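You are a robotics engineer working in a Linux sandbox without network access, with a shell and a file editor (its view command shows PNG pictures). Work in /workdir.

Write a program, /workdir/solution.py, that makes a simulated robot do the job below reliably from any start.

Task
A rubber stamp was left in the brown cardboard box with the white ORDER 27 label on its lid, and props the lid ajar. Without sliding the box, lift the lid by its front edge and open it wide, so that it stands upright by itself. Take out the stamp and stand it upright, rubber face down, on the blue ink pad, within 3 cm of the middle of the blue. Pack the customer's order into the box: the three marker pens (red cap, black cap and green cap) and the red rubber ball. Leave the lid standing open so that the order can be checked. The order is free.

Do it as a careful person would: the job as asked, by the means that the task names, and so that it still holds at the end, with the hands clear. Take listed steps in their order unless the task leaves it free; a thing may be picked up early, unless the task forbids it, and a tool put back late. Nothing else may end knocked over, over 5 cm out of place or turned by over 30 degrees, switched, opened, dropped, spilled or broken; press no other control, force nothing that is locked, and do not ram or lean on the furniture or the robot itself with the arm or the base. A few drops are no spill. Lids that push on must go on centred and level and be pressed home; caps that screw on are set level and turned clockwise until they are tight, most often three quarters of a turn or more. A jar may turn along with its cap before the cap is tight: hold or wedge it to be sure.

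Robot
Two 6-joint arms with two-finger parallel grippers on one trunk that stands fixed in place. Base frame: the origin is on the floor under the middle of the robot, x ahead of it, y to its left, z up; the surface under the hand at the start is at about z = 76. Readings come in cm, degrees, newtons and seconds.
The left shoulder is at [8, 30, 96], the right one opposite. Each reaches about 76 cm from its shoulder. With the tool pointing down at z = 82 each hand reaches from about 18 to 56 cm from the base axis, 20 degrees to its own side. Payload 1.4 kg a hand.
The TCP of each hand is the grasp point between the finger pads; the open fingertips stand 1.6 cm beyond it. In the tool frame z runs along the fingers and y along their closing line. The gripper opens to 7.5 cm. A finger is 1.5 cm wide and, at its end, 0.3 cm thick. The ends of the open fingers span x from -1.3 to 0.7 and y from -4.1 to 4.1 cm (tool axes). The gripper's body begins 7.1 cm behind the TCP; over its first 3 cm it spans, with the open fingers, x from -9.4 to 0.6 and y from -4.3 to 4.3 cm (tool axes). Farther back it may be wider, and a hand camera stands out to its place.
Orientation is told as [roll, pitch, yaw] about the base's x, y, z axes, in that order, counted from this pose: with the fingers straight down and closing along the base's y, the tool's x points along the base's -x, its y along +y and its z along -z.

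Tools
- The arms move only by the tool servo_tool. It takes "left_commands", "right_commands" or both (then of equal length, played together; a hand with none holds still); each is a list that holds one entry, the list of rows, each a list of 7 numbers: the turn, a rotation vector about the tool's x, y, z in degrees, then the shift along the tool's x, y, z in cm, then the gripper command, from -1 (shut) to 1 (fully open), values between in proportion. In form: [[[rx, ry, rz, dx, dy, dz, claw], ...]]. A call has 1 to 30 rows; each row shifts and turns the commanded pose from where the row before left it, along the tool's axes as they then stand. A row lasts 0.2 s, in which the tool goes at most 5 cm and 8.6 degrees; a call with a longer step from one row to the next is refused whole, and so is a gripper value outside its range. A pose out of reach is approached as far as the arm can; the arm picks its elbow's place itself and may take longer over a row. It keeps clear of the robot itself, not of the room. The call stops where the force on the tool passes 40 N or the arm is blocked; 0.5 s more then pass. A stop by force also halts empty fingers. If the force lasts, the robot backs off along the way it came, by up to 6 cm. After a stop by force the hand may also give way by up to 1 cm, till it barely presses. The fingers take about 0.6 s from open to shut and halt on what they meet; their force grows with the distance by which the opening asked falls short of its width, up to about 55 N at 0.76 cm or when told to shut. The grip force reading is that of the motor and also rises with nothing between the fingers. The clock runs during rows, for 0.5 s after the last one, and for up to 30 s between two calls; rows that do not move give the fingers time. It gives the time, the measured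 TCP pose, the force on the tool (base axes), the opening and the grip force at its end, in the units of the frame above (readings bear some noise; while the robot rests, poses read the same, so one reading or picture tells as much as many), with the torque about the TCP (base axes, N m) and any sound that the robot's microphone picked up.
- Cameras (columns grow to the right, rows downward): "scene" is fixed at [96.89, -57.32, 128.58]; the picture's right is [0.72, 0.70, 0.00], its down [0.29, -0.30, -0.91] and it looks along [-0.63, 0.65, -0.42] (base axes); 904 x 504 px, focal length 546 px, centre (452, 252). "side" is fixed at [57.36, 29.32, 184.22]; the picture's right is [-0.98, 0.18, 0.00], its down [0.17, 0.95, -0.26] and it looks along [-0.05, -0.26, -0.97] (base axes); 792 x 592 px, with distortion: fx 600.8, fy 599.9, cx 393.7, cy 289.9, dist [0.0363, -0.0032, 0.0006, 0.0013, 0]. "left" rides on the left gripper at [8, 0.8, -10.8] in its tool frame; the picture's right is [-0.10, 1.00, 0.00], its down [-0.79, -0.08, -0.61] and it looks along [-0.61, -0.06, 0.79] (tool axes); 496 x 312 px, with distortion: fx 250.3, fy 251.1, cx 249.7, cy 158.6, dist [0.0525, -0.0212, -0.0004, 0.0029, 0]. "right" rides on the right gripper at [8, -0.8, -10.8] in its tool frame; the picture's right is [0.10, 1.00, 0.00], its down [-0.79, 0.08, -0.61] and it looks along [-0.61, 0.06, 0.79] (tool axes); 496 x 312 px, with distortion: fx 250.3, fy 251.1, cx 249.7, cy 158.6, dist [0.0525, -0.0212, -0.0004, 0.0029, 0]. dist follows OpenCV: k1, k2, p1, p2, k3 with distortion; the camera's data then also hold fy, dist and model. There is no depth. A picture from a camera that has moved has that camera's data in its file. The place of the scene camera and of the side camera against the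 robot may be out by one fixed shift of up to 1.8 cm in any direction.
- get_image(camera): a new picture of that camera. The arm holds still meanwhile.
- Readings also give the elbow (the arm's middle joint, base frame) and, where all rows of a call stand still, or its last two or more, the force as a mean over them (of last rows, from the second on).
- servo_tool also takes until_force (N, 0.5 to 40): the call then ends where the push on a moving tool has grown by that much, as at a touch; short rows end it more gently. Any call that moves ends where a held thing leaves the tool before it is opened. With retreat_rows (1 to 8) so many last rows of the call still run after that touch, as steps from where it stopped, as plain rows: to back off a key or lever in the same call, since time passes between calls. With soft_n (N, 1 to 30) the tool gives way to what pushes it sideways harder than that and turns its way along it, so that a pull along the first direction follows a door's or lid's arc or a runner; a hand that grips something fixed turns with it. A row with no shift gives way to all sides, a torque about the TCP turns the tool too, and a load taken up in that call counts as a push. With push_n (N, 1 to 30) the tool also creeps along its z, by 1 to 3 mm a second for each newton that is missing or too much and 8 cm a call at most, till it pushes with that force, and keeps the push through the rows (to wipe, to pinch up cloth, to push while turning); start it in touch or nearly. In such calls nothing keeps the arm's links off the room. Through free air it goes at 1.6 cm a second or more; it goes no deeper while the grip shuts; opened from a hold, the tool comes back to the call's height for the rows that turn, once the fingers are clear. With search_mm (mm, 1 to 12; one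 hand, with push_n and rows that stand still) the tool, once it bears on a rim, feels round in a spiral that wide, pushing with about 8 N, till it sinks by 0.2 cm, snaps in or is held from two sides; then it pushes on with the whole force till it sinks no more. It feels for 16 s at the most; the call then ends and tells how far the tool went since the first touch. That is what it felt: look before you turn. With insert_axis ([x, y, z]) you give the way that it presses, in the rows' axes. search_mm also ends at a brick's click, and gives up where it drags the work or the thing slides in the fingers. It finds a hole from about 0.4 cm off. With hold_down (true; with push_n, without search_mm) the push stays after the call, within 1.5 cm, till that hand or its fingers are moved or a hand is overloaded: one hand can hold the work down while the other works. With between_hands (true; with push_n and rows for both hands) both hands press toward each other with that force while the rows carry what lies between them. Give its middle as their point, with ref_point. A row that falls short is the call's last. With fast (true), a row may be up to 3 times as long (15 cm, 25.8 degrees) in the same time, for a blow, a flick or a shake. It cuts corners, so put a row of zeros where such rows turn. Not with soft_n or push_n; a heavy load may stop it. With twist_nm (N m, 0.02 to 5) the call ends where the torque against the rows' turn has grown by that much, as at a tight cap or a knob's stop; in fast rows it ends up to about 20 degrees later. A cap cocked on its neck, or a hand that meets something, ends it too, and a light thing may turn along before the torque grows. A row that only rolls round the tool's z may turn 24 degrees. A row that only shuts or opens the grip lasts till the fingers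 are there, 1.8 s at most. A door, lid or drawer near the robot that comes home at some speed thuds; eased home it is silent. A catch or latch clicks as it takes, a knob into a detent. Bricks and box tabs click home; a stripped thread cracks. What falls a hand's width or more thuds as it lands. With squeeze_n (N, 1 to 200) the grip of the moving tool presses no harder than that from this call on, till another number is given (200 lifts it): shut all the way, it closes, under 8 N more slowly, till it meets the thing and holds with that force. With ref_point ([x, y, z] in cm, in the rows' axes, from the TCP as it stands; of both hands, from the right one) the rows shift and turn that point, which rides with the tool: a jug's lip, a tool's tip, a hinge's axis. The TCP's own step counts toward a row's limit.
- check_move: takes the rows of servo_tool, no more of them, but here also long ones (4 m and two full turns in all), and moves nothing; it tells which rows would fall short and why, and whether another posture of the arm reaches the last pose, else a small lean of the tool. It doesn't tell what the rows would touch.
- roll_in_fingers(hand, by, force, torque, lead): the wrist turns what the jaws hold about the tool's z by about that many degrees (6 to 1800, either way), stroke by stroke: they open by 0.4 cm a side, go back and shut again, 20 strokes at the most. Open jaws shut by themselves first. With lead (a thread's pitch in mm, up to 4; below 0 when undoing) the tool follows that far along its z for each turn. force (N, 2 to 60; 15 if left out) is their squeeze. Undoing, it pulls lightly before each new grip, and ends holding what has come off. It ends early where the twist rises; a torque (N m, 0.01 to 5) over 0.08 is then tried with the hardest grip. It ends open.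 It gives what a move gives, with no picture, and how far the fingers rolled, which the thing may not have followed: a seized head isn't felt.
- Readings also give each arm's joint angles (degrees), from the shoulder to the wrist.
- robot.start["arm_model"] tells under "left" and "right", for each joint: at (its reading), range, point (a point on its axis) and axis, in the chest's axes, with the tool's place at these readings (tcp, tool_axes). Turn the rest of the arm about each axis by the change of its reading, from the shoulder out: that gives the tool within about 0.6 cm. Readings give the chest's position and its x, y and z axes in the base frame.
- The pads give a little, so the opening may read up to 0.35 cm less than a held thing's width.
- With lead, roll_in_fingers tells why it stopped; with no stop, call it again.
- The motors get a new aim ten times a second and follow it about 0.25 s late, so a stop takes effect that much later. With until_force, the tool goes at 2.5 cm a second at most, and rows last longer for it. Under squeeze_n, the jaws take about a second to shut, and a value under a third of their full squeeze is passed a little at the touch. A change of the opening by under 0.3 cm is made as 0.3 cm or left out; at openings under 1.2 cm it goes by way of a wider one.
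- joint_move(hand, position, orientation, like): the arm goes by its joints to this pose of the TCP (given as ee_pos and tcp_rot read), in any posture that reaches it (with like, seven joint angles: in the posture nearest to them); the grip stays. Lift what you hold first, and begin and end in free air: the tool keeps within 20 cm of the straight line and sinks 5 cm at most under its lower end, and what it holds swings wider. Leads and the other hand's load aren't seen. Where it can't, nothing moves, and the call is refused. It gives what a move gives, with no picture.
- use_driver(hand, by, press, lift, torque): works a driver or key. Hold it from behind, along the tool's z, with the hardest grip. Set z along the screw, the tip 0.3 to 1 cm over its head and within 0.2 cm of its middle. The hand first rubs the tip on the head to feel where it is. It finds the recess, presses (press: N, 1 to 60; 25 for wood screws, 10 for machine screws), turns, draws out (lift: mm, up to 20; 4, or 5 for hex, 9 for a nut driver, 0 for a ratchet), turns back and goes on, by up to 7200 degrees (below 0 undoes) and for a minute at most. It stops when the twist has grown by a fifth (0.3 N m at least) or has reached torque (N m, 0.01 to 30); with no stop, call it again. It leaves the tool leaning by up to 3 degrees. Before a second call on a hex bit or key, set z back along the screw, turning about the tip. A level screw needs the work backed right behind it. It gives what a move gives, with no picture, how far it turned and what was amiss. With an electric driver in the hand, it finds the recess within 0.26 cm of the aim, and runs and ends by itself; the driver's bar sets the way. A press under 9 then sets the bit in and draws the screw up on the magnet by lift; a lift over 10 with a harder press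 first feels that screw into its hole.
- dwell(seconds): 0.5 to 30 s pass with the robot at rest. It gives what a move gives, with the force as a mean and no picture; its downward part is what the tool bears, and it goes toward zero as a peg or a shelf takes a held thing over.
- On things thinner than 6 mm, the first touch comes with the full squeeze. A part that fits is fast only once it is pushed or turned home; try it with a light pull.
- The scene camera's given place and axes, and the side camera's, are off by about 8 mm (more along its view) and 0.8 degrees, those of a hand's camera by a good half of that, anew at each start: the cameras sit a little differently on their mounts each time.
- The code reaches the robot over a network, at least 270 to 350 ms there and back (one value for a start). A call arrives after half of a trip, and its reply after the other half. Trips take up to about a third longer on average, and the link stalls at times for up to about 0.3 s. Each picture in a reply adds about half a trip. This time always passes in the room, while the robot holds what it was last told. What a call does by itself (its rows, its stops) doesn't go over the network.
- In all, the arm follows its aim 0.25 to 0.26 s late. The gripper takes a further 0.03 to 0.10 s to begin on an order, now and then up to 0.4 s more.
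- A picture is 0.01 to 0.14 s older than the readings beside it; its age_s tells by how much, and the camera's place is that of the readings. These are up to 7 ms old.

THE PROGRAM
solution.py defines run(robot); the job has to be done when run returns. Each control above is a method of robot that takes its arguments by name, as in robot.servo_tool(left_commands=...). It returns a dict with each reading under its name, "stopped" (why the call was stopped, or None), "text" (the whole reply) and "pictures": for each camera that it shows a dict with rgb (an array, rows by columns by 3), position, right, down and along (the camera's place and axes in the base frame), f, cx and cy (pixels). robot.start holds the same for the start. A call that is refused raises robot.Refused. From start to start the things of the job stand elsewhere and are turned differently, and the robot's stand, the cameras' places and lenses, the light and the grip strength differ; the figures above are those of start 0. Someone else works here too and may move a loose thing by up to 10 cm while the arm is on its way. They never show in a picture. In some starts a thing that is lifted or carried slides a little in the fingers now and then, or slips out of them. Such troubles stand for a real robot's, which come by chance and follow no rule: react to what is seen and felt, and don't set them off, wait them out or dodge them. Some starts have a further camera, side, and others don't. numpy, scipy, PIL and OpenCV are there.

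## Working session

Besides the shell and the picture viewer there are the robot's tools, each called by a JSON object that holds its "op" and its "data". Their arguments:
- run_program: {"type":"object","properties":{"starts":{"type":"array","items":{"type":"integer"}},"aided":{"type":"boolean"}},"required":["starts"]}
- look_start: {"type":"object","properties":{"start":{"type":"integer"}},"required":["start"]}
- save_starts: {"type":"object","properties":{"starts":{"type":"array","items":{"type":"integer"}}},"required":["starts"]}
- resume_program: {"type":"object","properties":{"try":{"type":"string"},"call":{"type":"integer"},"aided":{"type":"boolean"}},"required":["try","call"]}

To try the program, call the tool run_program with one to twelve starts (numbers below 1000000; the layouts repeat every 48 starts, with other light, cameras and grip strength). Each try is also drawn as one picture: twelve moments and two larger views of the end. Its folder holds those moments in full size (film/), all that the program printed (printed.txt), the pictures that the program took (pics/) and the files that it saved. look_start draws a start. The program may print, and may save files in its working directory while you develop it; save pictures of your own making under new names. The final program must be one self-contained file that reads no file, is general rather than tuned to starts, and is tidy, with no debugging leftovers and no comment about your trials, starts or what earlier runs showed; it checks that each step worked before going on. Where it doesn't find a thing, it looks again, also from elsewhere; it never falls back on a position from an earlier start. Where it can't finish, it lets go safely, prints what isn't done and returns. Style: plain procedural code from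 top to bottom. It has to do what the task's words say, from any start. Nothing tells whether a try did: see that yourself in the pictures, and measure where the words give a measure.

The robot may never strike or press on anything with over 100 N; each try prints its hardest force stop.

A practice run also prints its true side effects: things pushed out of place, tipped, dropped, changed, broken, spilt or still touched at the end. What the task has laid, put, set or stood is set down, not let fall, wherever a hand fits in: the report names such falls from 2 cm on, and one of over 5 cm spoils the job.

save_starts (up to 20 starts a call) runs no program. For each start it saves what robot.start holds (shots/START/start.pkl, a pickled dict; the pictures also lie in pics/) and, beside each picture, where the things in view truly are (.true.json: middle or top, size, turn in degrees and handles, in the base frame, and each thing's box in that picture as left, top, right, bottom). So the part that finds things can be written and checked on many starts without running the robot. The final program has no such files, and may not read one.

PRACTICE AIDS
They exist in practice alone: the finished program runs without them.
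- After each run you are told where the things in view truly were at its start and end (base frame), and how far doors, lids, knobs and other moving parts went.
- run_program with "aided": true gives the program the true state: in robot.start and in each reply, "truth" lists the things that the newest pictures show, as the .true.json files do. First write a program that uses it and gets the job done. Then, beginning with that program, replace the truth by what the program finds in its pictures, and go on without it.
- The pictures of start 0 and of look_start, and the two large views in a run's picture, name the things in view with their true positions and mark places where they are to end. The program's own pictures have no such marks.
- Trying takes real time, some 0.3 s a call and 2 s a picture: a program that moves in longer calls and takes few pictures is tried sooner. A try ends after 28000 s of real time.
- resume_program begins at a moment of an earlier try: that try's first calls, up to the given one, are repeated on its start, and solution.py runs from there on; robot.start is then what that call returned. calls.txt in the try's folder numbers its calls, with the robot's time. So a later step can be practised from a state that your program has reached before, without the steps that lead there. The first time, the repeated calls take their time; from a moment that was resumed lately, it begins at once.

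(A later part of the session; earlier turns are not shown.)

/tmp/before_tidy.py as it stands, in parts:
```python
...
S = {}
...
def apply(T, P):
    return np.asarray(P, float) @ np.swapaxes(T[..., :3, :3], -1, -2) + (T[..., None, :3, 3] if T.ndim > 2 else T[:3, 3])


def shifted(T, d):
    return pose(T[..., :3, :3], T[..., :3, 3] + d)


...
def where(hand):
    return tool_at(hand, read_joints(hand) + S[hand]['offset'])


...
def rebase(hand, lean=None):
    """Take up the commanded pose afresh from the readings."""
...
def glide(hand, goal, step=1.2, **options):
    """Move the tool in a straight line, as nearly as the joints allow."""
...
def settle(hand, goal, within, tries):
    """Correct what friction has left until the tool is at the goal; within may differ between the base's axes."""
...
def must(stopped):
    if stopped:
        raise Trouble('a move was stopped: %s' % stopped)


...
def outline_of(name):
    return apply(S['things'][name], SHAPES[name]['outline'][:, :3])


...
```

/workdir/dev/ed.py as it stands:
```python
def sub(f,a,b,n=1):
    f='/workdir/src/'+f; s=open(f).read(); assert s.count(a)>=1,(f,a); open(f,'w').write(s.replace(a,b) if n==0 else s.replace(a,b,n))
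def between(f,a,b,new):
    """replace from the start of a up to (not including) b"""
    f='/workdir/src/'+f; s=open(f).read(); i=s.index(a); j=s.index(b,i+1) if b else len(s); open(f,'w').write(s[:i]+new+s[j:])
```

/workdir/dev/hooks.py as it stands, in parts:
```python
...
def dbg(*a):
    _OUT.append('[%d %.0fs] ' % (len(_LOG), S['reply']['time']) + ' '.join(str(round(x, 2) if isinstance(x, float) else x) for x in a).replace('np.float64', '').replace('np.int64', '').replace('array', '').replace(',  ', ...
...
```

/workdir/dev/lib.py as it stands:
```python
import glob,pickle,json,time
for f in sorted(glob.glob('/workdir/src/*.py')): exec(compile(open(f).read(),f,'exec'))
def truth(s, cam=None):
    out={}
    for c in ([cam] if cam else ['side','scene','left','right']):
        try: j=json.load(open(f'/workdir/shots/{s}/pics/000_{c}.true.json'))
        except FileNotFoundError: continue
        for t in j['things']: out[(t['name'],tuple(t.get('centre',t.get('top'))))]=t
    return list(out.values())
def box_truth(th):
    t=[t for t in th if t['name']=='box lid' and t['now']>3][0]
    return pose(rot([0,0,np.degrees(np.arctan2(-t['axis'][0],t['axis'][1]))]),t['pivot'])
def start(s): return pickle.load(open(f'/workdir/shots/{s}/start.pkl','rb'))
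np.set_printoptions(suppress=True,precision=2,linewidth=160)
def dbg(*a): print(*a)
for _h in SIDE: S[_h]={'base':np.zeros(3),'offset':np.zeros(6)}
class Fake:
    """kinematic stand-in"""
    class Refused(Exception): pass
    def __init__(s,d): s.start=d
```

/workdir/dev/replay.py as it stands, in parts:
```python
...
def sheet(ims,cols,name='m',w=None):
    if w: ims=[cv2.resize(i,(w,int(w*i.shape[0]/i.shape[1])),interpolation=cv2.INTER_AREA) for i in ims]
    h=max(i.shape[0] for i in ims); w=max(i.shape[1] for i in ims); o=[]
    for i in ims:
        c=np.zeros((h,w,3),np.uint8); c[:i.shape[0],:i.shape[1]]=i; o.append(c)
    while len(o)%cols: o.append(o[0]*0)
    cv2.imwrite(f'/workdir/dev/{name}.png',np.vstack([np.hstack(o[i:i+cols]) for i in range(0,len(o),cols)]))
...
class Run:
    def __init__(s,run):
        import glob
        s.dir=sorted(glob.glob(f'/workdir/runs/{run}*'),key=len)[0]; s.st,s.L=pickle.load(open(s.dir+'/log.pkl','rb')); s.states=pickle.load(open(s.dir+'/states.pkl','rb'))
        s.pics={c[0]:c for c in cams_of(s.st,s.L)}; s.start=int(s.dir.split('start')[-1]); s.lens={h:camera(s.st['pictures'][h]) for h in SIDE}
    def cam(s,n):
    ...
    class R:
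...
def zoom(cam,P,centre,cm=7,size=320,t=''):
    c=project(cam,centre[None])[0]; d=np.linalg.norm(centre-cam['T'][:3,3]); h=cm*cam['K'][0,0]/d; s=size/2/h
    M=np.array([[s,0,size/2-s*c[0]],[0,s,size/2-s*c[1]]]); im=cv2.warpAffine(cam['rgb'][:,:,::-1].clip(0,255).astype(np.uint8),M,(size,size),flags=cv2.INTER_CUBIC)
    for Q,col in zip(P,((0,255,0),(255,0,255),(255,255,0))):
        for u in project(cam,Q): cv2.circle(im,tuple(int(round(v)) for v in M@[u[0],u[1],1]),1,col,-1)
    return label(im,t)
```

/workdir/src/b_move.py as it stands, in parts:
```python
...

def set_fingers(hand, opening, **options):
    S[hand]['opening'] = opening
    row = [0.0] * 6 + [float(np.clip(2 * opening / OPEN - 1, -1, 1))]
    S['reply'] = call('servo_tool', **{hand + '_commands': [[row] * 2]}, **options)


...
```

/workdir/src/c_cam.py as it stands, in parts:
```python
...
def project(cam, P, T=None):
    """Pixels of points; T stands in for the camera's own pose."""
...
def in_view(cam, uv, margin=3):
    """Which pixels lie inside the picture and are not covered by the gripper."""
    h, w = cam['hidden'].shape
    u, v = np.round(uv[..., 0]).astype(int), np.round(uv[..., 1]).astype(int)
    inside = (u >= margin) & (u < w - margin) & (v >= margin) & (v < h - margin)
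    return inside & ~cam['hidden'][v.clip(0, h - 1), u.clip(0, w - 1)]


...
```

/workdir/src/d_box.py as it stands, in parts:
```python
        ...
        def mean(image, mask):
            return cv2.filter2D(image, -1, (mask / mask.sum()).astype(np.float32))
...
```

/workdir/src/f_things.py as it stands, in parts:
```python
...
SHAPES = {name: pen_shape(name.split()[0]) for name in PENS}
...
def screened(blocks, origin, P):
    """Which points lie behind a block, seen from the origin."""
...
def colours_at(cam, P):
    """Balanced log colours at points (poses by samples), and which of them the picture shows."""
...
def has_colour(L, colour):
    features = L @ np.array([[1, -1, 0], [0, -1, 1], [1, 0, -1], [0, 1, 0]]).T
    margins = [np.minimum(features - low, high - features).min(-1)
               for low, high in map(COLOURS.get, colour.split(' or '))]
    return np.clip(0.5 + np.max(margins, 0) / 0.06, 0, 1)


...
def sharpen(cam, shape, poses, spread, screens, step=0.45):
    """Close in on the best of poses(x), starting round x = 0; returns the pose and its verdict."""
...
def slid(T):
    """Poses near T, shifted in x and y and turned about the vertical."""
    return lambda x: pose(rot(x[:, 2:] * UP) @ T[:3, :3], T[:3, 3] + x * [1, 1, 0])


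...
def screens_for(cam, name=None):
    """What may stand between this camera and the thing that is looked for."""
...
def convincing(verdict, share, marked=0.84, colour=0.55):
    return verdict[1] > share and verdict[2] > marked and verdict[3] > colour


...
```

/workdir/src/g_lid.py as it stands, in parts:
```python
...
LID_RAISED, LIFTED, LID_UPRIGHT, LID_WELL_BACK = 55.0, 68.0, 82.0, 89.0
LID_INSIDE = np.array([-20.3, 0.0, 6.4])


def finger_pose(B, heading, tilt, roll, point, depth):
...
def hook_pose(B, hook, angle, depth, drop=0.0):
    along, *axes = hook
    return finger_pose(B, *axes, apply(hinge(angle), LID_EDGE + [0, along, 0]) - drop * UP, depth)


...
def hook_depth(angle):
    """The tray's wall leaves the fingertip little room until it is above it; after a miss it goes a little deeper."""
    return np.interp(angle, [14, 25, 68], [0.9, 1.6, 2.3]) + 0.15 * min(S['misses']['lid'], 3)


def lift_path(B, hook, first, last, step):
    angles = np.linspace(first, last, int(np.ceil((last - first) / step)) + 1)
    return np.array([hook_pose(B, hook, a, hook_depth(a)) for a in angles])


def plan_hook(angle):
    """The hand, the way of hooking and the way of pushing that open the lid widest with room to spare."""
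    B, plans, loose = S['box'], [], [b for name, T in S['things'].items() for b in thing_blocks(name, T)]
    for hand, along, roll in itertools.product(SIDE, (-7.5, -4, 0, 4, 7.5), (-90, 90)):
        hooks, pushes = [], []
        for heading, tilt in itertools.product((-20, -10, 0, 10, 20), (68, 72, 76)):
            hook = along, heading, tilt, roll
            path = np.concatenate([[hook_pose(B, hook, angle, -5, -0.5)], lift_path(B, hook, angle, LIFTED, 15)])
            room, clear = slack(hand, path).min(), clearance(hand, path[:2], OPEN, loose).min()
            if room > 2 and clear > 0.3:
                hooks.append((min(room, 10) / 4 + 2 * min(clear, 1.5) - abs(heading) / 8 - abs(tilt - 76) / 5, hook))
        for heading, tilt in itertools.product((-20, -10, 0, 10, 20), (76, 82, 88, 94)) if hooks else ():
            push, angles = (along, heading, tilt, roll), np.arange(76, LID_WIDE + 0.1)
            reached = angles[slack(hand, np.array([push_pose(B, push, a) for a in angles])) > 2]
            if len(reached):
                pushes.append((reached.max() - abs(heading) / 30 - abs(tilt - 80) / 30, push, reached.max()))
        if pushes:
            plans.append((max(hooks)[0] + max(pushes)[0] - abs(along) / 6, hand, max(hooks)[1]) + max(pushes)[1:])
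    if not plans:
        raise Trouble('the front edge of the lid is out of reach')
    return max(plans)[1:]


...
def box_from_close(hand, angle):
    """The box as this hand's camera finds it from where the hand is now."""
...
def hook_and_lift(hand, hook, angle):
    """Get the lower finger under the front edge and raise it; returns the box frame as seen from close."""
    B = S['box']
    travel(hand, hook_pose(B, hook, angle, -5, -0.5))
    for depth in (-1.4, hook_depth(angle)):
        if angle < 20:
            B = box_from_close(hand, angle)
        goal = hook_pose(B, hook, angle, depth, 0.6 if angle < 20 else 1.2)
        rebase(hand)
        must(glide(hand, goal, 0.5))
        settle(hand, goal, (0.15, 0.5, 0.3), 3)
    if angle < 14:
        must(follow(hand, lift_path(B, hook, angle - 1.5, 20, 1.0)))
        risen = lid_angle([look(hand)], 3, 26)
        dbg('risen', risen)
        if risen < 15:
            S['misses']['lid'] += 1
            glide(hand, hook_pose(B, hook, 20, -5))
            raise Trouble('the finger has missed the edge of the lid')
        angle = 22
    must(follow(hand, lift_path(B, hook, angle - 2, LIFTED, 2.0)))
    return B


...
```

View /workdir/dev/m.png

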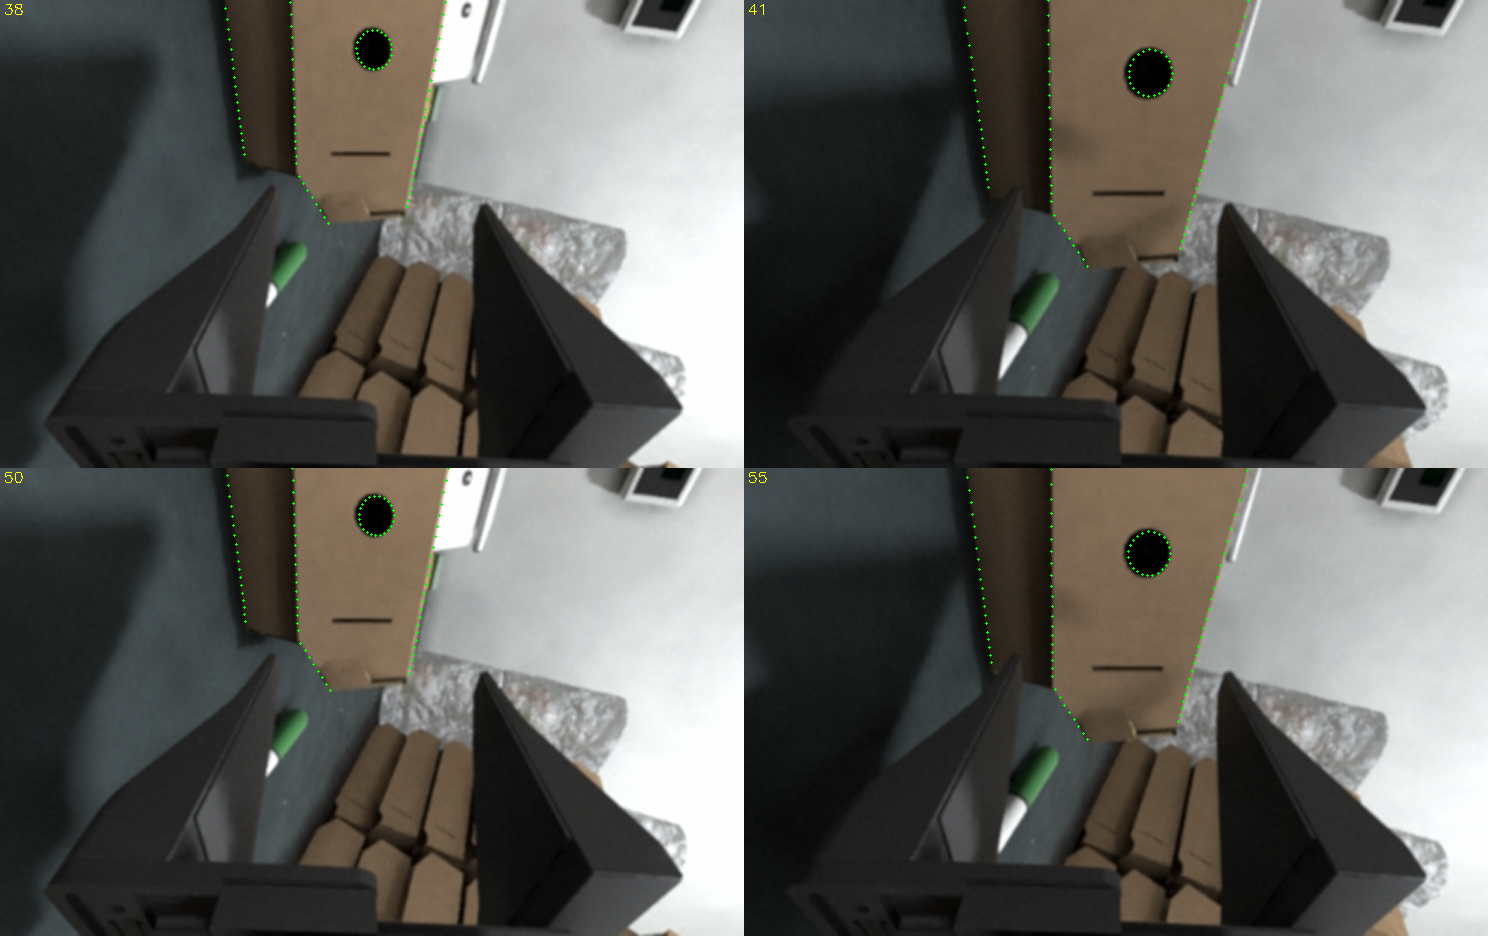

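```bash
cd /workdir; cat > solution.py <<'E'
def run(robot):
    s=robot.start
    print({k:v for k,v in s.items() if k.startswith('right') or k in('stopped','time')})
    robot.get_image(camera='right'); robot.get_image(camera='side')
E
```

```text
(no output)
```

{"op": "resume_program", "data": {"try": "023_start152", "call": 41}}

```text
start 152: the program ran to its end; ended at 105 s after 2 calls; force stops 0; side effects: none; picture: runs/025_start152/film.png
truly, at the start (base frame, cm): box lid middle [65.3, -5.0, 82.3], turned to 7.7 degrees (shut 0.0, open 98.0); ink pad top [44.9, 48.0, 77.4], turned -154.0 degrees; marker pen middle [47.0, 17.0, 76.9], turned 0.0 degrees; marker pen middle [57.0, 19.0, 76.9], turned -115.0 degrees; marker pen middle [51.0, -25.0, 76.9], turned 0.0 degrees; rubber ball middle [49.8, 31.3, 78.2], turned 162.0 degrees; ink pad middle [46.5, 44.8, 76.8], turned -154.0 degrees; lid right flap middle [67.8, 30.9, 76.1], turned to 0.0 degrees (shut 73.0, open 0.0); lid right flap middle [68.3, 30.4, 76.3], turned to 0.0 degrees (shut 73.0, open 0.0); box lid middle [51.9, -59.4, 93.6], turned to -0.0 degrees (shut 0.0, open 98.0); box lid middle [52.0, -60.3, 87.2], turned to -0.0 degrees (shut 0.0, open 98.0); box lid middle [52.2, -59.6, 80.8], turned to -0.0 degrees (shut 0.0, open 98.0); lid right corner tab middle [67.7, 17.3, 76.1], turned to 0.0 degrees (shut 85.0, open 0.0); lid right corner tab middle [68.3, 16.8, 76.3], turned to 0.0 degrees (shut 85.0, open 0.0); takeaway box middle [51.8, -59.6, 78.9], turned 176.0 degrees; box lid middle [52.1, -60.3, 100.1], turned to -0.0 degrees (shut 0.0, open 98.0)
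truly, at the end (base frame, cm): box lid middle [65.3, -5.0, 82.3], turned to 7.7 degrees (shut 0.0, open 98.0); ink pad top [44.9, 48.0, 77.4], turned -154.0 degrees; marker pen middle [47.0, 17.0, 76.9], turned 0.0 degrees; marker pen middle [57.0, 19.0, 76.9], turned -115.0 degrees; marker pen middle [51.0, -25.0, 76.9], turned 0.0 degrees; rubber ball middle [49.8, 31.3, 78.2], turned 162.0 degrees; order box middle [64.9, -5.0, 78.9], turned 0.0 degrees; ink pad middle [46.5, 44.8, 76.8], turned -154.0 degrees; lid right corner tab middle [68.3, 16.8, 76.3], turned to 0.0 degrees (shut 85.0, open 0.0); lid right corner tab middle [67.7, 17.3, 76.1], turned to 0.0 degrees (shut 85.0, open 0.0); lid front flap middle [82.2, 17.1, 76.1], turned to 0.0 degrees (shut 74.0, open 0.0); lid front flap middle [82.8, 16.7, 76.3], turned to 0.0 degrees (shut 74.0, open 0.0)
truly, parts that move: box lid turns from 0 (shut) to 98 (open) degrees: 7.7 at the start, 7.7 to 7.7 on the way, 7.7 at the end; lid right flap turns from 73 (shut) to 0 (open) degrees: 0 at the start, 0 to 0 on the way, 0 at the end; lid right flap turns from 73 (shut) to 0 (open) degrees: 0 at the start, 0 to 0 on the way, 0 at the end; box lid turns from 0 (shut) to 98 (open) degrees: -0 at the start, -0 to -0 on the way, -0 at the end; box lid turns from 0 (shut) to 98 (open) degrees: -0 at the start, -0 to -0 on the way, -0 at the end; box lid turns from 0 (shut) to 98 (open) degrees: -0 at the start, -0 to -0 on the way, -0 at the end; lid right corner tab turns from 85 (shut) to 0 (open) degrees: 0 at the start, 0 to 0 on the way, 0 at the end; lid right corner tab turns from 85 (shut) to 0 (open) degrees: 0 at the start, 0 to 0 on the way, 0 at the end
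{'stopped': None, 'time': 103.5, 'right_ee_pos': [50.42, -12.52, 83.42], 'right_tcp_rot': [71.9, 1.4, -92.1], 'right_wrist_force': [0.4, 0.6, -5.7], 'right_torque': [0.0, -0.03, -0.01], 'right_width': 7.5, 'right_finger_force': 0.1, 'right_joint angles': [25.5, 41.5, 0.0, 140.6, -71.9, 115.7, 100.5], 'right_elbow': [23.59, -21.59, 115.81], "right joints allow a turn about the tool's z of": [10.0, -220.0]}
```

{"op": "resume_program", "data": {"try": "023_start152", "call": 43}}

```text
start 152: the program ran to its end; ended at 108 s after 2 calls; force stops 0; side effects: none; picture: runs/026_start152/film.png
truly, at the start (base frame, cm): box lid middle [65.3, -5.0, 82.3], turned to 7.7 degrees (shut 0.0, open 98.0); ink pad top [44.9, 48.0, 77.4], turned -154.0 degrees; marker pen middle [47.0, 17.0, 76.9], turned 0.0 degrees; marker pen middle [57.0, 19.0, 76.9], turned -115.0 degrees; marker pen middle [51.0, -25.0, 76.9], turned 0.0 degrees; rubber ball middle [49.8, 31.3, 78.2], turned 162.0 degrees; ink pad middle [46.5, 44.8, 76.8], turned -154.0 degrees; lid right flap middle [67.8, 30.9, 76.1], turned to 0.0 degrees (shut 73.0, open 0.0); lid right flap middle [68.3, 30.4, 76.3], turned to 0.0 degrees (shut 73.0, open 0.0); box lid middle [51.9, -59.4, 93.6], turned to -0.0 degrees (shut 0.0, open 98.0); box lid middle [52.0, -60.3, 87.2], turned to -0.0 degrees (shut 0.0, open 98.0); box lid middle [52.2, -59.6, 80.8], turned to -0.0 degrees (shut 0.0, open 98.0); lid right corner tab middle [67.7, 17.3, 76.1], turned to 0.0 degrees (shut 85.0, open 0.0); lid right corner tab middle [68.3, 16.8, 76.3], turned to 0.0 degrees (shut 85.0, open 0.0); takeaway box middle [51.8, -59.6, 78.9], turned 176.0 degrees; box lid middle [52.1, -60.3,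 100.1], turned to -0.0 degrees (shut 0.0, open 98.0)
truly, at the end (base frame, cm): box lid middle [65.9, -4.8, 82.3], turned to 7.7 degrees (shut 0.0, open 98.0); ink pad top [44.9, 48.0, 77.4], turned -154.0 degrees; marker pen middle [47.0, 17.0, 76.9], turned 0.0 degrees; marker pen middle [57.0, 19.0, 76.9], turned -115.0 degrees; marker pen middle [51.0, -25.0, 76.9], turned 0.0 degrees; rubber ball middle [49.8, 31.3, 78.2], turned 162.0 degrees; order box middle [65.5, -4.8, 78.9], turned 1.0 degrees; ink pad middle [46.5, 44.8, 76.8], turned -154.0 degrees; lid right corner tab middle [68.3, 16.8, 76.3], turned to 0.0 degrees (shut 85.0, open 0.0); lid right corner tab middle [67.7, 17.3, 76.1], turned to 0.0 degrees (shut 85.0, open 0.0); lid front flap middle [82.2, 17.1, 76.1], turned to 0.0 degrees (shut 74.0, open 0.0); lid front flap middle [82.8, 16.7, 76.3], turned to 0.0 degrees (shut 74.0, open 0.0); shop scale tare button middle [96.2, -11.0, 82.4], slid to -0.0 (shut 0.0, open 0.2)
truly, parts that move: box lid turns from 0 (shut) to 98 (open) degrees: 7.7 at the start, 7.7 to 7.7 on the way, 7.7 at the end; lid right flap turns from 73 (shut) to 0 (open) degrees: 0 at the start, 0 to 0 on the way, 0 at the end; lid right flap turns from 73 (shut) to 0 (open) degrees: 0 at the start, 0 to 0 on the way, 0 at the end; box lid turns from 0 (shut) to 98 (open) degrees: -0 at the start, -0 to -0 on the way, -0 at the end; box lid turns from 0 (shut) to 98 (open) degrees: -0 at the start, -0 to -0 on the way, -0 at the end; box lid turns from 0 (shut) to 98 (open) degrees: -0 at the start, -0 to -0 on the way, -0 at the end; lid right corner tab turns from 85 (shut) to 0 (open) degrees: 0 at the start, 0 to 0 on the way, 0 at the end; lid right corner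 tab turns from 85 (shut) to 0 (open) degrees: 0 at the start, 0 to 0 on the way, 0 at the end
{'stopped': None, 'time': 106.8, 'right_ee_pos': [53.35, -12.53, 83.41], 'right_tcp_rot': [72.2, 2.3, -92.2], 'right_wrist_force': [-2.2, 0.4, 0.7], 'right_torque': [0.01, -0.09, -0.05], 'right_width': 7.5, 'right_finger_force': 0.1, 'right_joint angles': [23.3, 43.8, 0.0, 134.1, -68.4, 113.4, 100.4], 'right_elbow': [24.59, -21.99, 115.11], "right joints allow a turn about the tool's z of": [10.0, -220.0]}
```

{"op": "resume_program", "data": {"try": "023_start152", "call": 44}}

```text
start 152: the program ran to its end; ended at 109 s after 2 calls; force stops 0; side effects: none; picture: runs/027_start152/film.png
truly, at the start (base frame, cm): box lid middle [65.3, -5.0, 82.3], turned to 7.7 degrees (shut 0.0, open 98.0); ink pad top [44.9, 48.0, 77.4], turned -154.0 degrees; marker pen middle [47.0, 17.0, 76.9], turned 0.0 degrees; marker pen middle [57.0, 19.0, 76.9], turned -115.0 degrees; marker pen middle [51.0, -25.0, 76.9], turned 0.0 degrees; rubber ball middle [49.8, 31.3, 78.2], turned 162.0 degrees; ink pad middle [46.5, 44.8, 76.8], turned -154.0 degrees; lid right flap middle [67.8, 30.9, 76.1], turned to 0.0 degrees (shut 73.0, open 0.0); lid right flap middle [68.3, 30.4, 76.3], turned to 0.0 degrees (shut 73.0, open 0.0); box lid middle [51.9, -59.4, 93.6], turned to -0.0 degrees (shut 0.0, open 98.0); box lid middle [52.0, -60.3, 87.2], turned to -0.0 degrees (shut 0.0, open 98.0); box lid middle [52.2, -59.6, 80.8], turned to -0.0 degrees (shut 0.0, open 98.0); lid right corner tab middle [67.7, 17.3, 76.1], turned to 0.0 degrees (shut 85.0, open 0.0); lid right corner tab middle [68.3, 16.8, 76.3], turned to 0.0 degrees (shut 85.0, open 0.0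); takeaway box middle [51.8, -59.6, 78.9], turned 176.0 degrees; box lid middle [52.1, -60.3, 100.1], turned to -0.0 degrees (shut 0.0, open 98.0)
truly, at the end (base frame, cm): box lid middle [65.9, -4.8, 82.3], turned to 7.7 degrees (shut 0.0, open 98.0); ink pad top [44.9, 48.0, 77.4], turned -154.0 degrees; marker pen middle [47.0, 17.0, 76.9], turned 0.0 degrees; marker pen middle [57.0, 19.0, 76.9], turned -115.0 degrees; marker pen middle [51.0, -25.0, 76.9], turned 0.0 degrees; rubber ball middle [49.8, 31.3, 78.2], turned 162.0 degrees; order box middle [65.5, -4.8, 78.9], turned 1.0 degrees; ink pad middle [46.5, 44.8, 76.8], turned -154.0 degrees; lid right corner tab middle [68.3, 16.8, 76.3], turned to 0.0 degrees (shut 85.0, open 0.0); lid right corner tab middle [67.7, 17.3, 76.1], turned to 0.0 degrees (shut 85.0, open 0.0); lid front flap middle [82.2, 17.1, 76.1], turned to 0.0 degrees (shut 74.0, open 0.0); lid front flap middle [82.8, 16.7, 76.3], turned to 0.0 degrees (shut 74.0, open 0.0); shop scale tare button middle [96.2, -11.0, 82.4], slid to -0.0 (shut 0.0, open 0.2)
truly, parts that move: box lid turns from 0 (shut) to 98 (open) degrees: 7.7 at the start, 7.7 to 7.7 on the way, 7.7 at the end; lid right flap turns from 73 (shut) to 0 (open) degrees: 0 at the start, 0 to 0 on the way, 0 at the end; lid right flap turns from 73 (shut) to 0 (open) degrees: 0 at the start, 0 to 0 on the way, 0 at the end; box lid turns from 0 (shut) to 98 (open) degrees: -0 at the start, -0 to -0 on the way, -0 at the end; box lid turns from 0 (shut) to 98 (open) degrees: -0 at the start, -0 to -0 on the way, -0 at the end; box lid turns from 0 (shut) to 98 (open) degrees: -0 at the start, -0 to -0 on the way, -0 at the end; lid right corner tab turns from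 85 (shut) to 0 (open) degrees: 0 at the start, 0 to 0 on the way, 0 at the end; lid right corner tab turns from 85 (shut) to 0 (open) degrees: 0 at the start, 0 to 0 on the way, 0 at the end
{'stopped': None, 'time': 108.1, 'right_ee_pos': [52.9, -12.79, 82.53], 'right_tcp_rot': [71.2, 1.8, -92.2], 'right_wrist_force': [2.0, 1.2, -2.3], 'right_torque': [-0.04, -0.08, -0.01], 'right_width': 7.5, 'right_finger_force': 0.1, 'right_joint angles': [23.2, 44.6, 0.0, 134.8, -68.9, 113.4, 100.4], 'right_elbow': [24.89, -21.89, 114.81], "right joints allow a turn about the tool's z of": [10.0, -220.0]}
```

{"op": "resume_program", "data": {"try": "023_start152", "call": 46}}

```text
start 152: the program ran to its end; ended at 111 s after 2 calls; force stops 0; side effects: none; picture: runs/028_start152/film.png
truly, at the start (base frame, cm): box lid middle [65.3, -5.0, 82.3], turned to 7.7 degrees (shut 0.0, open 98.0); ink pad top [44.9, 48.0, 77.4], turned -154.0 degrees; marker pen middle [47.0, 17.0, 76.9], turned 0.0 degrees; marker pen middle [57.0, 19.0, 76.9], turned -115.0 degrees; marker pen middle [51.0, -25.0, 76.9], turned 0.0 degrees; rubber ball middle [49.8, 31.3, 78.2], turned 162.0 degrees; ink pad middle [46.5, 44.8, 76.8], turned -154.0 degrees; lid right flap middle [67.8, 30.9, 76.1], turned to 0.0 degrees (shut 73.0, open 0.0); lid right flap middle [68.3, 30.4, 76.3], turned to 0.0 degrees (shut 73.0, open 0.0); box lid middle [51.9, -59.4, 93.6], turned to -0.0 degrees (shut 0.0, open 98.0); box lid middle [52.0, -60.3, 87.2], turned to -0.0 degrees (shut 0.0, open 98.0); box lid middle [52.2, -59.6, 80.8], turned to -0.0 degrees (shut 0.0, open 98.0); lid right corner tab middle [67.7, 17.3, 76.1], turned to 0.0 degrees (shut 85.0, open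 0.0); lid right corner tab middle [68.3, 16.8, 76.3], turned to 0.0 degrees (shut 85.0, open 0.0); takeaway box middle [51.8, -59.6, 78.9], turned 176.0 degrees; box lid middle [52.1, -60.3, 100.1], turned to -0.0 degrees (shut 0.0, open 98.0)
truly, at the end (base frame, cm): box lid middle [65.9, -4.8, 82.3], turned to 7.7 degrees (shut 0.0, open 98.0); ink pad top [44.9, 48.0, 77.4], turned -154.0 degrees; marker pen middle [47.0, 17.0, 76.9], turned 0.0 degrees; marker pen middle [57.0, 19.0, 76.9], turned -115.0 degrees; marker pen middle [51.0, -25.0, 76.9], turned 0.0 degrees; rubber ball middle [49.8, 31.3, 78.2], turned 162.0 degrees; order box middle [65.5, -4.8, 78.9], turned 1.0 degrees; ink pad middle [46.5, 44.8, 76.8], turned -154.0 degrees; lid right corner tab middle [68.3, 16.8, 76.3], turned to 0.0 degrees (shut 85.0, open 0.0); lid right corner tab middle [67.7, 17.3, 76.1], turned to 0.0 degrees (shut 85.0, open 0.0); lid front flap middle [82.2, 17.1, 76.1], turned to 0.0 degrees (shut 74.0, open 0.0); lid front flap middle [82.8, 16.7, 76.3], turned to 0.0 degrees (shut 74.0, open 0.0); shop scale tare button middle [96.2, -11.0, 82.4], slid to -0.0 (shut 0.0, open 0.2)
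truly, parts that move: box lid turns from 0 (shut) to 98 (open) degrees: 7.7 at the start, 7.7 to 7.7 on the way, 7.7 at the end; lid right flap turns from 73 (shut) to 0 (open) degrees: 0 at the start, 0 to 0 on the way, 0 at the end; lid right flap turns from 73 (shut) to 0 (open) degrees: 0 at the start, 0 to 0 on the way, 0 at the end; box lid turns from 0 (shut) to 98 (open) degrees: -0 at the start, -0 to -0 on the way, -0 at the end; box lid turns from 0 (shut) to 98 (open) degrees: -0 at the start, -0 to -0 on the way, -0 at the end; box lid turns from 0 (shut) to 98 (open) degrees: -0 at the start, -0 to -0 on the way, -0 at the end; lid right corner tab turns from 85 (shut) to 0 (open) degrees: 0 at the start, 0 to 0 on the way, 0 at the end; lid right corner tab turns from 85 (shut) to 0 (open) degrees: 0 at the start, 0 to 0 on the way, 0 at the end
{'stopped': None, 'time': 110.2, 'right_ee_pos': [53.38, -12.65, 83.43], 'right_tcp_rot': [72.5, 2.4, -92.2], 'right_wrist_force': [-1.5, 0.2, -2.2], 'right_torque': [-0.03, -0.03, -0.04], 'right_width': 7.5, 'right_finger_force': 0.1, 'right_joint angles': [23.1, 44.0, 0.0, 134.2, -69.1, 113.4, 100.3], 'right_elbow': [24.69, -21.99, 115.01], "right joints allow a turn about the tool's z of": [10.0, -220.0]}
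```

```bash
cd /workdir; cat > /tmp/e.py <<'E'
exec(open('/workdir/dev/ed.py').read())
sub('g_lid','''LID_INSIDE = np.array([-20.3, 0.0, 6.4])
''','''LID_INSIDE = np.array([-20.3, 0.0, 6.4])
UNDER_EDGE = 1.2
''')
sub('g_lid','''            path = np.concatenate([[hook_pose(B, hook, angle, -5, -0.5)], lift_path(B, hook, angle, LIFTED, 15)])
''','''            approach = [hook_pose(B, hook, angle, -5, -0.5), hook_pose(B, hook, angle, 0, UNDER_EDGE)]
            path = np.concatenate([approach, lift_path(B, hook, angle, LIFTED, 15)])
''')
between('g_lid','''    for depth in (-1.4, hook_depth(angle)):''','''    if angle < 14:''','''    for depth in (-1.4, hook_depth(angle) - 0.4):
        if angle < 20:
            B = box_from_close(hand, angle)
        goal = hook_pose(B, hook, angle, depth, UNDER_EDGE)
        rebase(hand)
        must(glide(hand, goal, 0.5))
        settle(hand, goal, (0.6, 0.8, 0.6), 3)
    creep(hand, hook_pose(B, hook, angle, hook_depth(angle), UNDER_EDGE), B[:3, 0])
    dbg('hooked', (where(hand) - hook_pose(B, hook, angle, hook_depth(angle), UNDER_EDGE))[:3, 3])
''')
sub('b_move','''def set_fingers(''','''def creep(hand, goal, way):
    """Make up what is left to the goal in one direction only, since a joint that turns back may overshoot."""
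    for _ in range(3):
        short = (goal - where(hand))[:3, 3] @ way
        if short < 0.15:
            break
        rebase(hand)
        must(glide(hand, shifted(where(hand), short * way), 0.4))


def set_fingers(''')
E
cat dev/ed.py; python /tmp/e.py; sed -n '/^def hook_and_lift/,/^def swing/p' src/g_lid.py; grep -n 'FRICTION_LAG =' src/*.py; ls -d runs/*/states.pkl | wc -l; ls -d runs/*/states.pkl | tr '\n' ' ' | sed 's/runs\///g;s/\/states.pkl//g'; df -h /workdir | tail -1
```

```text
def sub(f,a,b,n=1):
    f='/workdir/src/'+f; s=open(f).read(); assert s.count(a)>=1,(f,a); open(f,'w').write(s.replace(a,b) if n==0 else s.replace(a,b,n))
def between(f,a,b,new):
    """replace from the start of a up to (not including) b"""
    f='/workdir/src/'+f; s=open(f).read(); i=s.index(a); j=s.index(b,i+1) if b else len(s); open(f,'w').write(s[:i]+new+s[j:])
def hook_and_lift(hand, hook, angle):
    """Get the lower finger under the front edge and raise it; returns the box frame as seen from close."""
    B = S['box']
    travel(hand, hook_pose(B, hook, angle, -5, -0.5))
    for depth in (-1.4, hook_depth(angle)):
        if angle < 20:
            B = box_from_close(hand, angle)
        goal = hook_pose(B, hook, angle, depth, 0.6 if angle < 20 else 1.2)
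        rebase(hand)
        must(glide(hand, goal, 0.5))
        settle(hand, goal, (0.15, 0.5, 0.3), 3)
    if angle < 14:
        must(follow(hand, lift_path(B, hook, angle - 1.5, 20, 1.0)))
        risen = lid_angle([look(hand)], 3, 26)
        dbg('risen', risen)
        if risen < 15:
            S['misses']['lid'] += 1
            glide(hand, hook_pose(B, hook, 20, -5))
            raise Trouble('the finger has missed the edge of the lid')
        angle = 22
    must(follow(hand, lift_path(B, hook, angle - 2, LIFTED, 2.0)))
    return B


def swing_lid():
src/a_geom.py:127:FRICTION_LAG = np.array([0.22, 0.7, 0.45, 0.38, 0.3, 0.26])
84
009_start2 010_start2 011_start2 012_start2 013_start0 013_start14 013_start28 013_start8 014_start1 014_start10 014_start11 014_start13 014_start5 014_start6 014_start7 014_start9 015_start1 015_start12 015_start15 015_start18 015_start20 015_start27 015_start30 015_start9 016_start49 016_start56 016_start62 016_start66 016_start69 016_start71 016_start72 016_start74 016_start79 016_start81 018_start50 018_start51 018_start52 018_start64 018_start65 018_start67 018_start74 018_start76 018_start87 018_start93 019_start100 019_start112 019_start113 019_start115 019_start117 019_start118 019_start51 019_start74 019_start87 019_start93 020_start113 020_start120 020_start121 020_start124 020_start125 020_start127 020_start128 020_start129 020_start130 020_start131 021_start132 021_start133 021_start134 021_start136 021_start137 021_start138 021_start139 021_start140 021_start142 021_start143 021_start172 021_start220 022_start0 022_start12 022_start2 022_start28 022_start4 022_start7 024_start151 024_start152 /dev/vda        252G  9.6G   72G  12% /Traceback (most recent call last):
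  File "/tmp/e.py", line 2, in <module>
    sub('g_lid','''LID_INSIDE = np.array([-20.3, 0.0, 6.4])
    ~~~^^^^^^^^^^^^^^^^^^^^^^^^^^^^^^^^^^^^^^^^^^^^^^^^^^^^
    ''','''LID_INSIDE = np.array([-20.3, 0.0, 6.4])
    ^^^^^^^^^^^^^^^^^^^^^^^^^^^^^^^^^^^^^^^^^^^^^^^
    UNDER_EDGE = 1.2
    ^^^^^^^^^^^^^^^^
    ''')
    ^^^^
  File "<string>", line 2, in sub
FileNotFoundError: [Errno 2] No such file or directory: '/workdir/src/g_lid'
```

```bash
cd /workdir; sed -i "s/('g_lid'/('g_lid.py'/;s/('b_move'/('b_move.py'/" /tmp/e.py; python /tmp/e.py; cat > dev/t32.py <<'E'
# coloured samples along true black pens, over logged runs
exec(open('/workdir/dev/replay.py').read())
import sys,glob
def dbg(*a): pass
ts=np.arange(-9.5,6.6,.5); out=[]; ims=[]
for d in sorted(glob.glob('/workdir/runs/0[12][0489]_start*/states.pkl')+glob.glob('/workdir/runs/021_start*/states.pkl')):
    run=d.split('/')[-2]
    if run<'018': continue
    try: R=Run(run)
    except Exception as e: continue
    for n in sorted(R.states):
        st=pickle.loads(R.states[n])
        if 'black pen' not in st['things']: continue
        c=R.cam(n); T0=S['things']['black pen']
        if not c['hand'] or in_view(c,project(c,outline_of('black pen'))).mean()<.5 or np.linalg.norm((c['T']-T0)[:3,3])>55: continue
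        sc=screens_for(c,'black pen')
        T,v=sharpen(c,SHAPES['black pen'],slid(T0),(.35,.35,3),sc)
        if not convincing(v,.4,.72,.4): continue
        P=apply(T[None],[(t,0,.3) for t in ts]); L,sh=colours_at(c,P)
        k=((has_colour(L,'red or green')>.5)&sh&~screened(sc,c['T'][:3,3],P))[0]
        out.append(k.sum())
        if k.sum()>2: print(run,n,k.sum(),ts[k]); ims.append(zoom(c,[P[0][k]],T[:3,3],11,240,f'{run} {n}'))
print(np.bincount(out)); sheet(ims[:30],6)
E
time python dev/t32.py 2>&1 | tail -50
```

```text
018_start52 40 8 [-9.5 -9.  -8.5 -8.  -7.5 -7.  -6.5  2.5]
018_start52 109 7 [-9.5 -9.  -8.5 -8.  -7.5 -7.  -6.5]
018_start52 119 9 [-9.5 -9.  -8.5 -8.  -7.5 -7.  -6.5 -6.   3. ]
018_start52 132 7 [-9.5 -9.  -8.5 -8.  -7.5 -7.  -6.5]
018_start52 135 9 [-9.5 -9.  -8.5 -8.  -7.5 -7.  -6.5  2.   2.5]
018_start52 137 7 [-9.5 -9.  -8.5 -8.  -7.5 -7.  -6.5]
018_start52 140 8 [-9.5 -9.  -8.5 -8.  -7.5 -7.   2.   2.5]
019_start112 124 3 [2.5 3.  3.5]
019_start112 132 3 [2.  2.5 3. ]
019_start93 150 3 [2.  2.5 3. ]
019_start93 158 4 [1.5 2.  2.5 3. ]
020_start124 409 3 [-7.  -6.5 -6. ]
020_start129 139 3 [2.  2.5 3. ]
[1069    6    7    5    1    0    0    3    2    2]
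real	3m6.842s
user	3m3.953s
sys	0m1.542s
```

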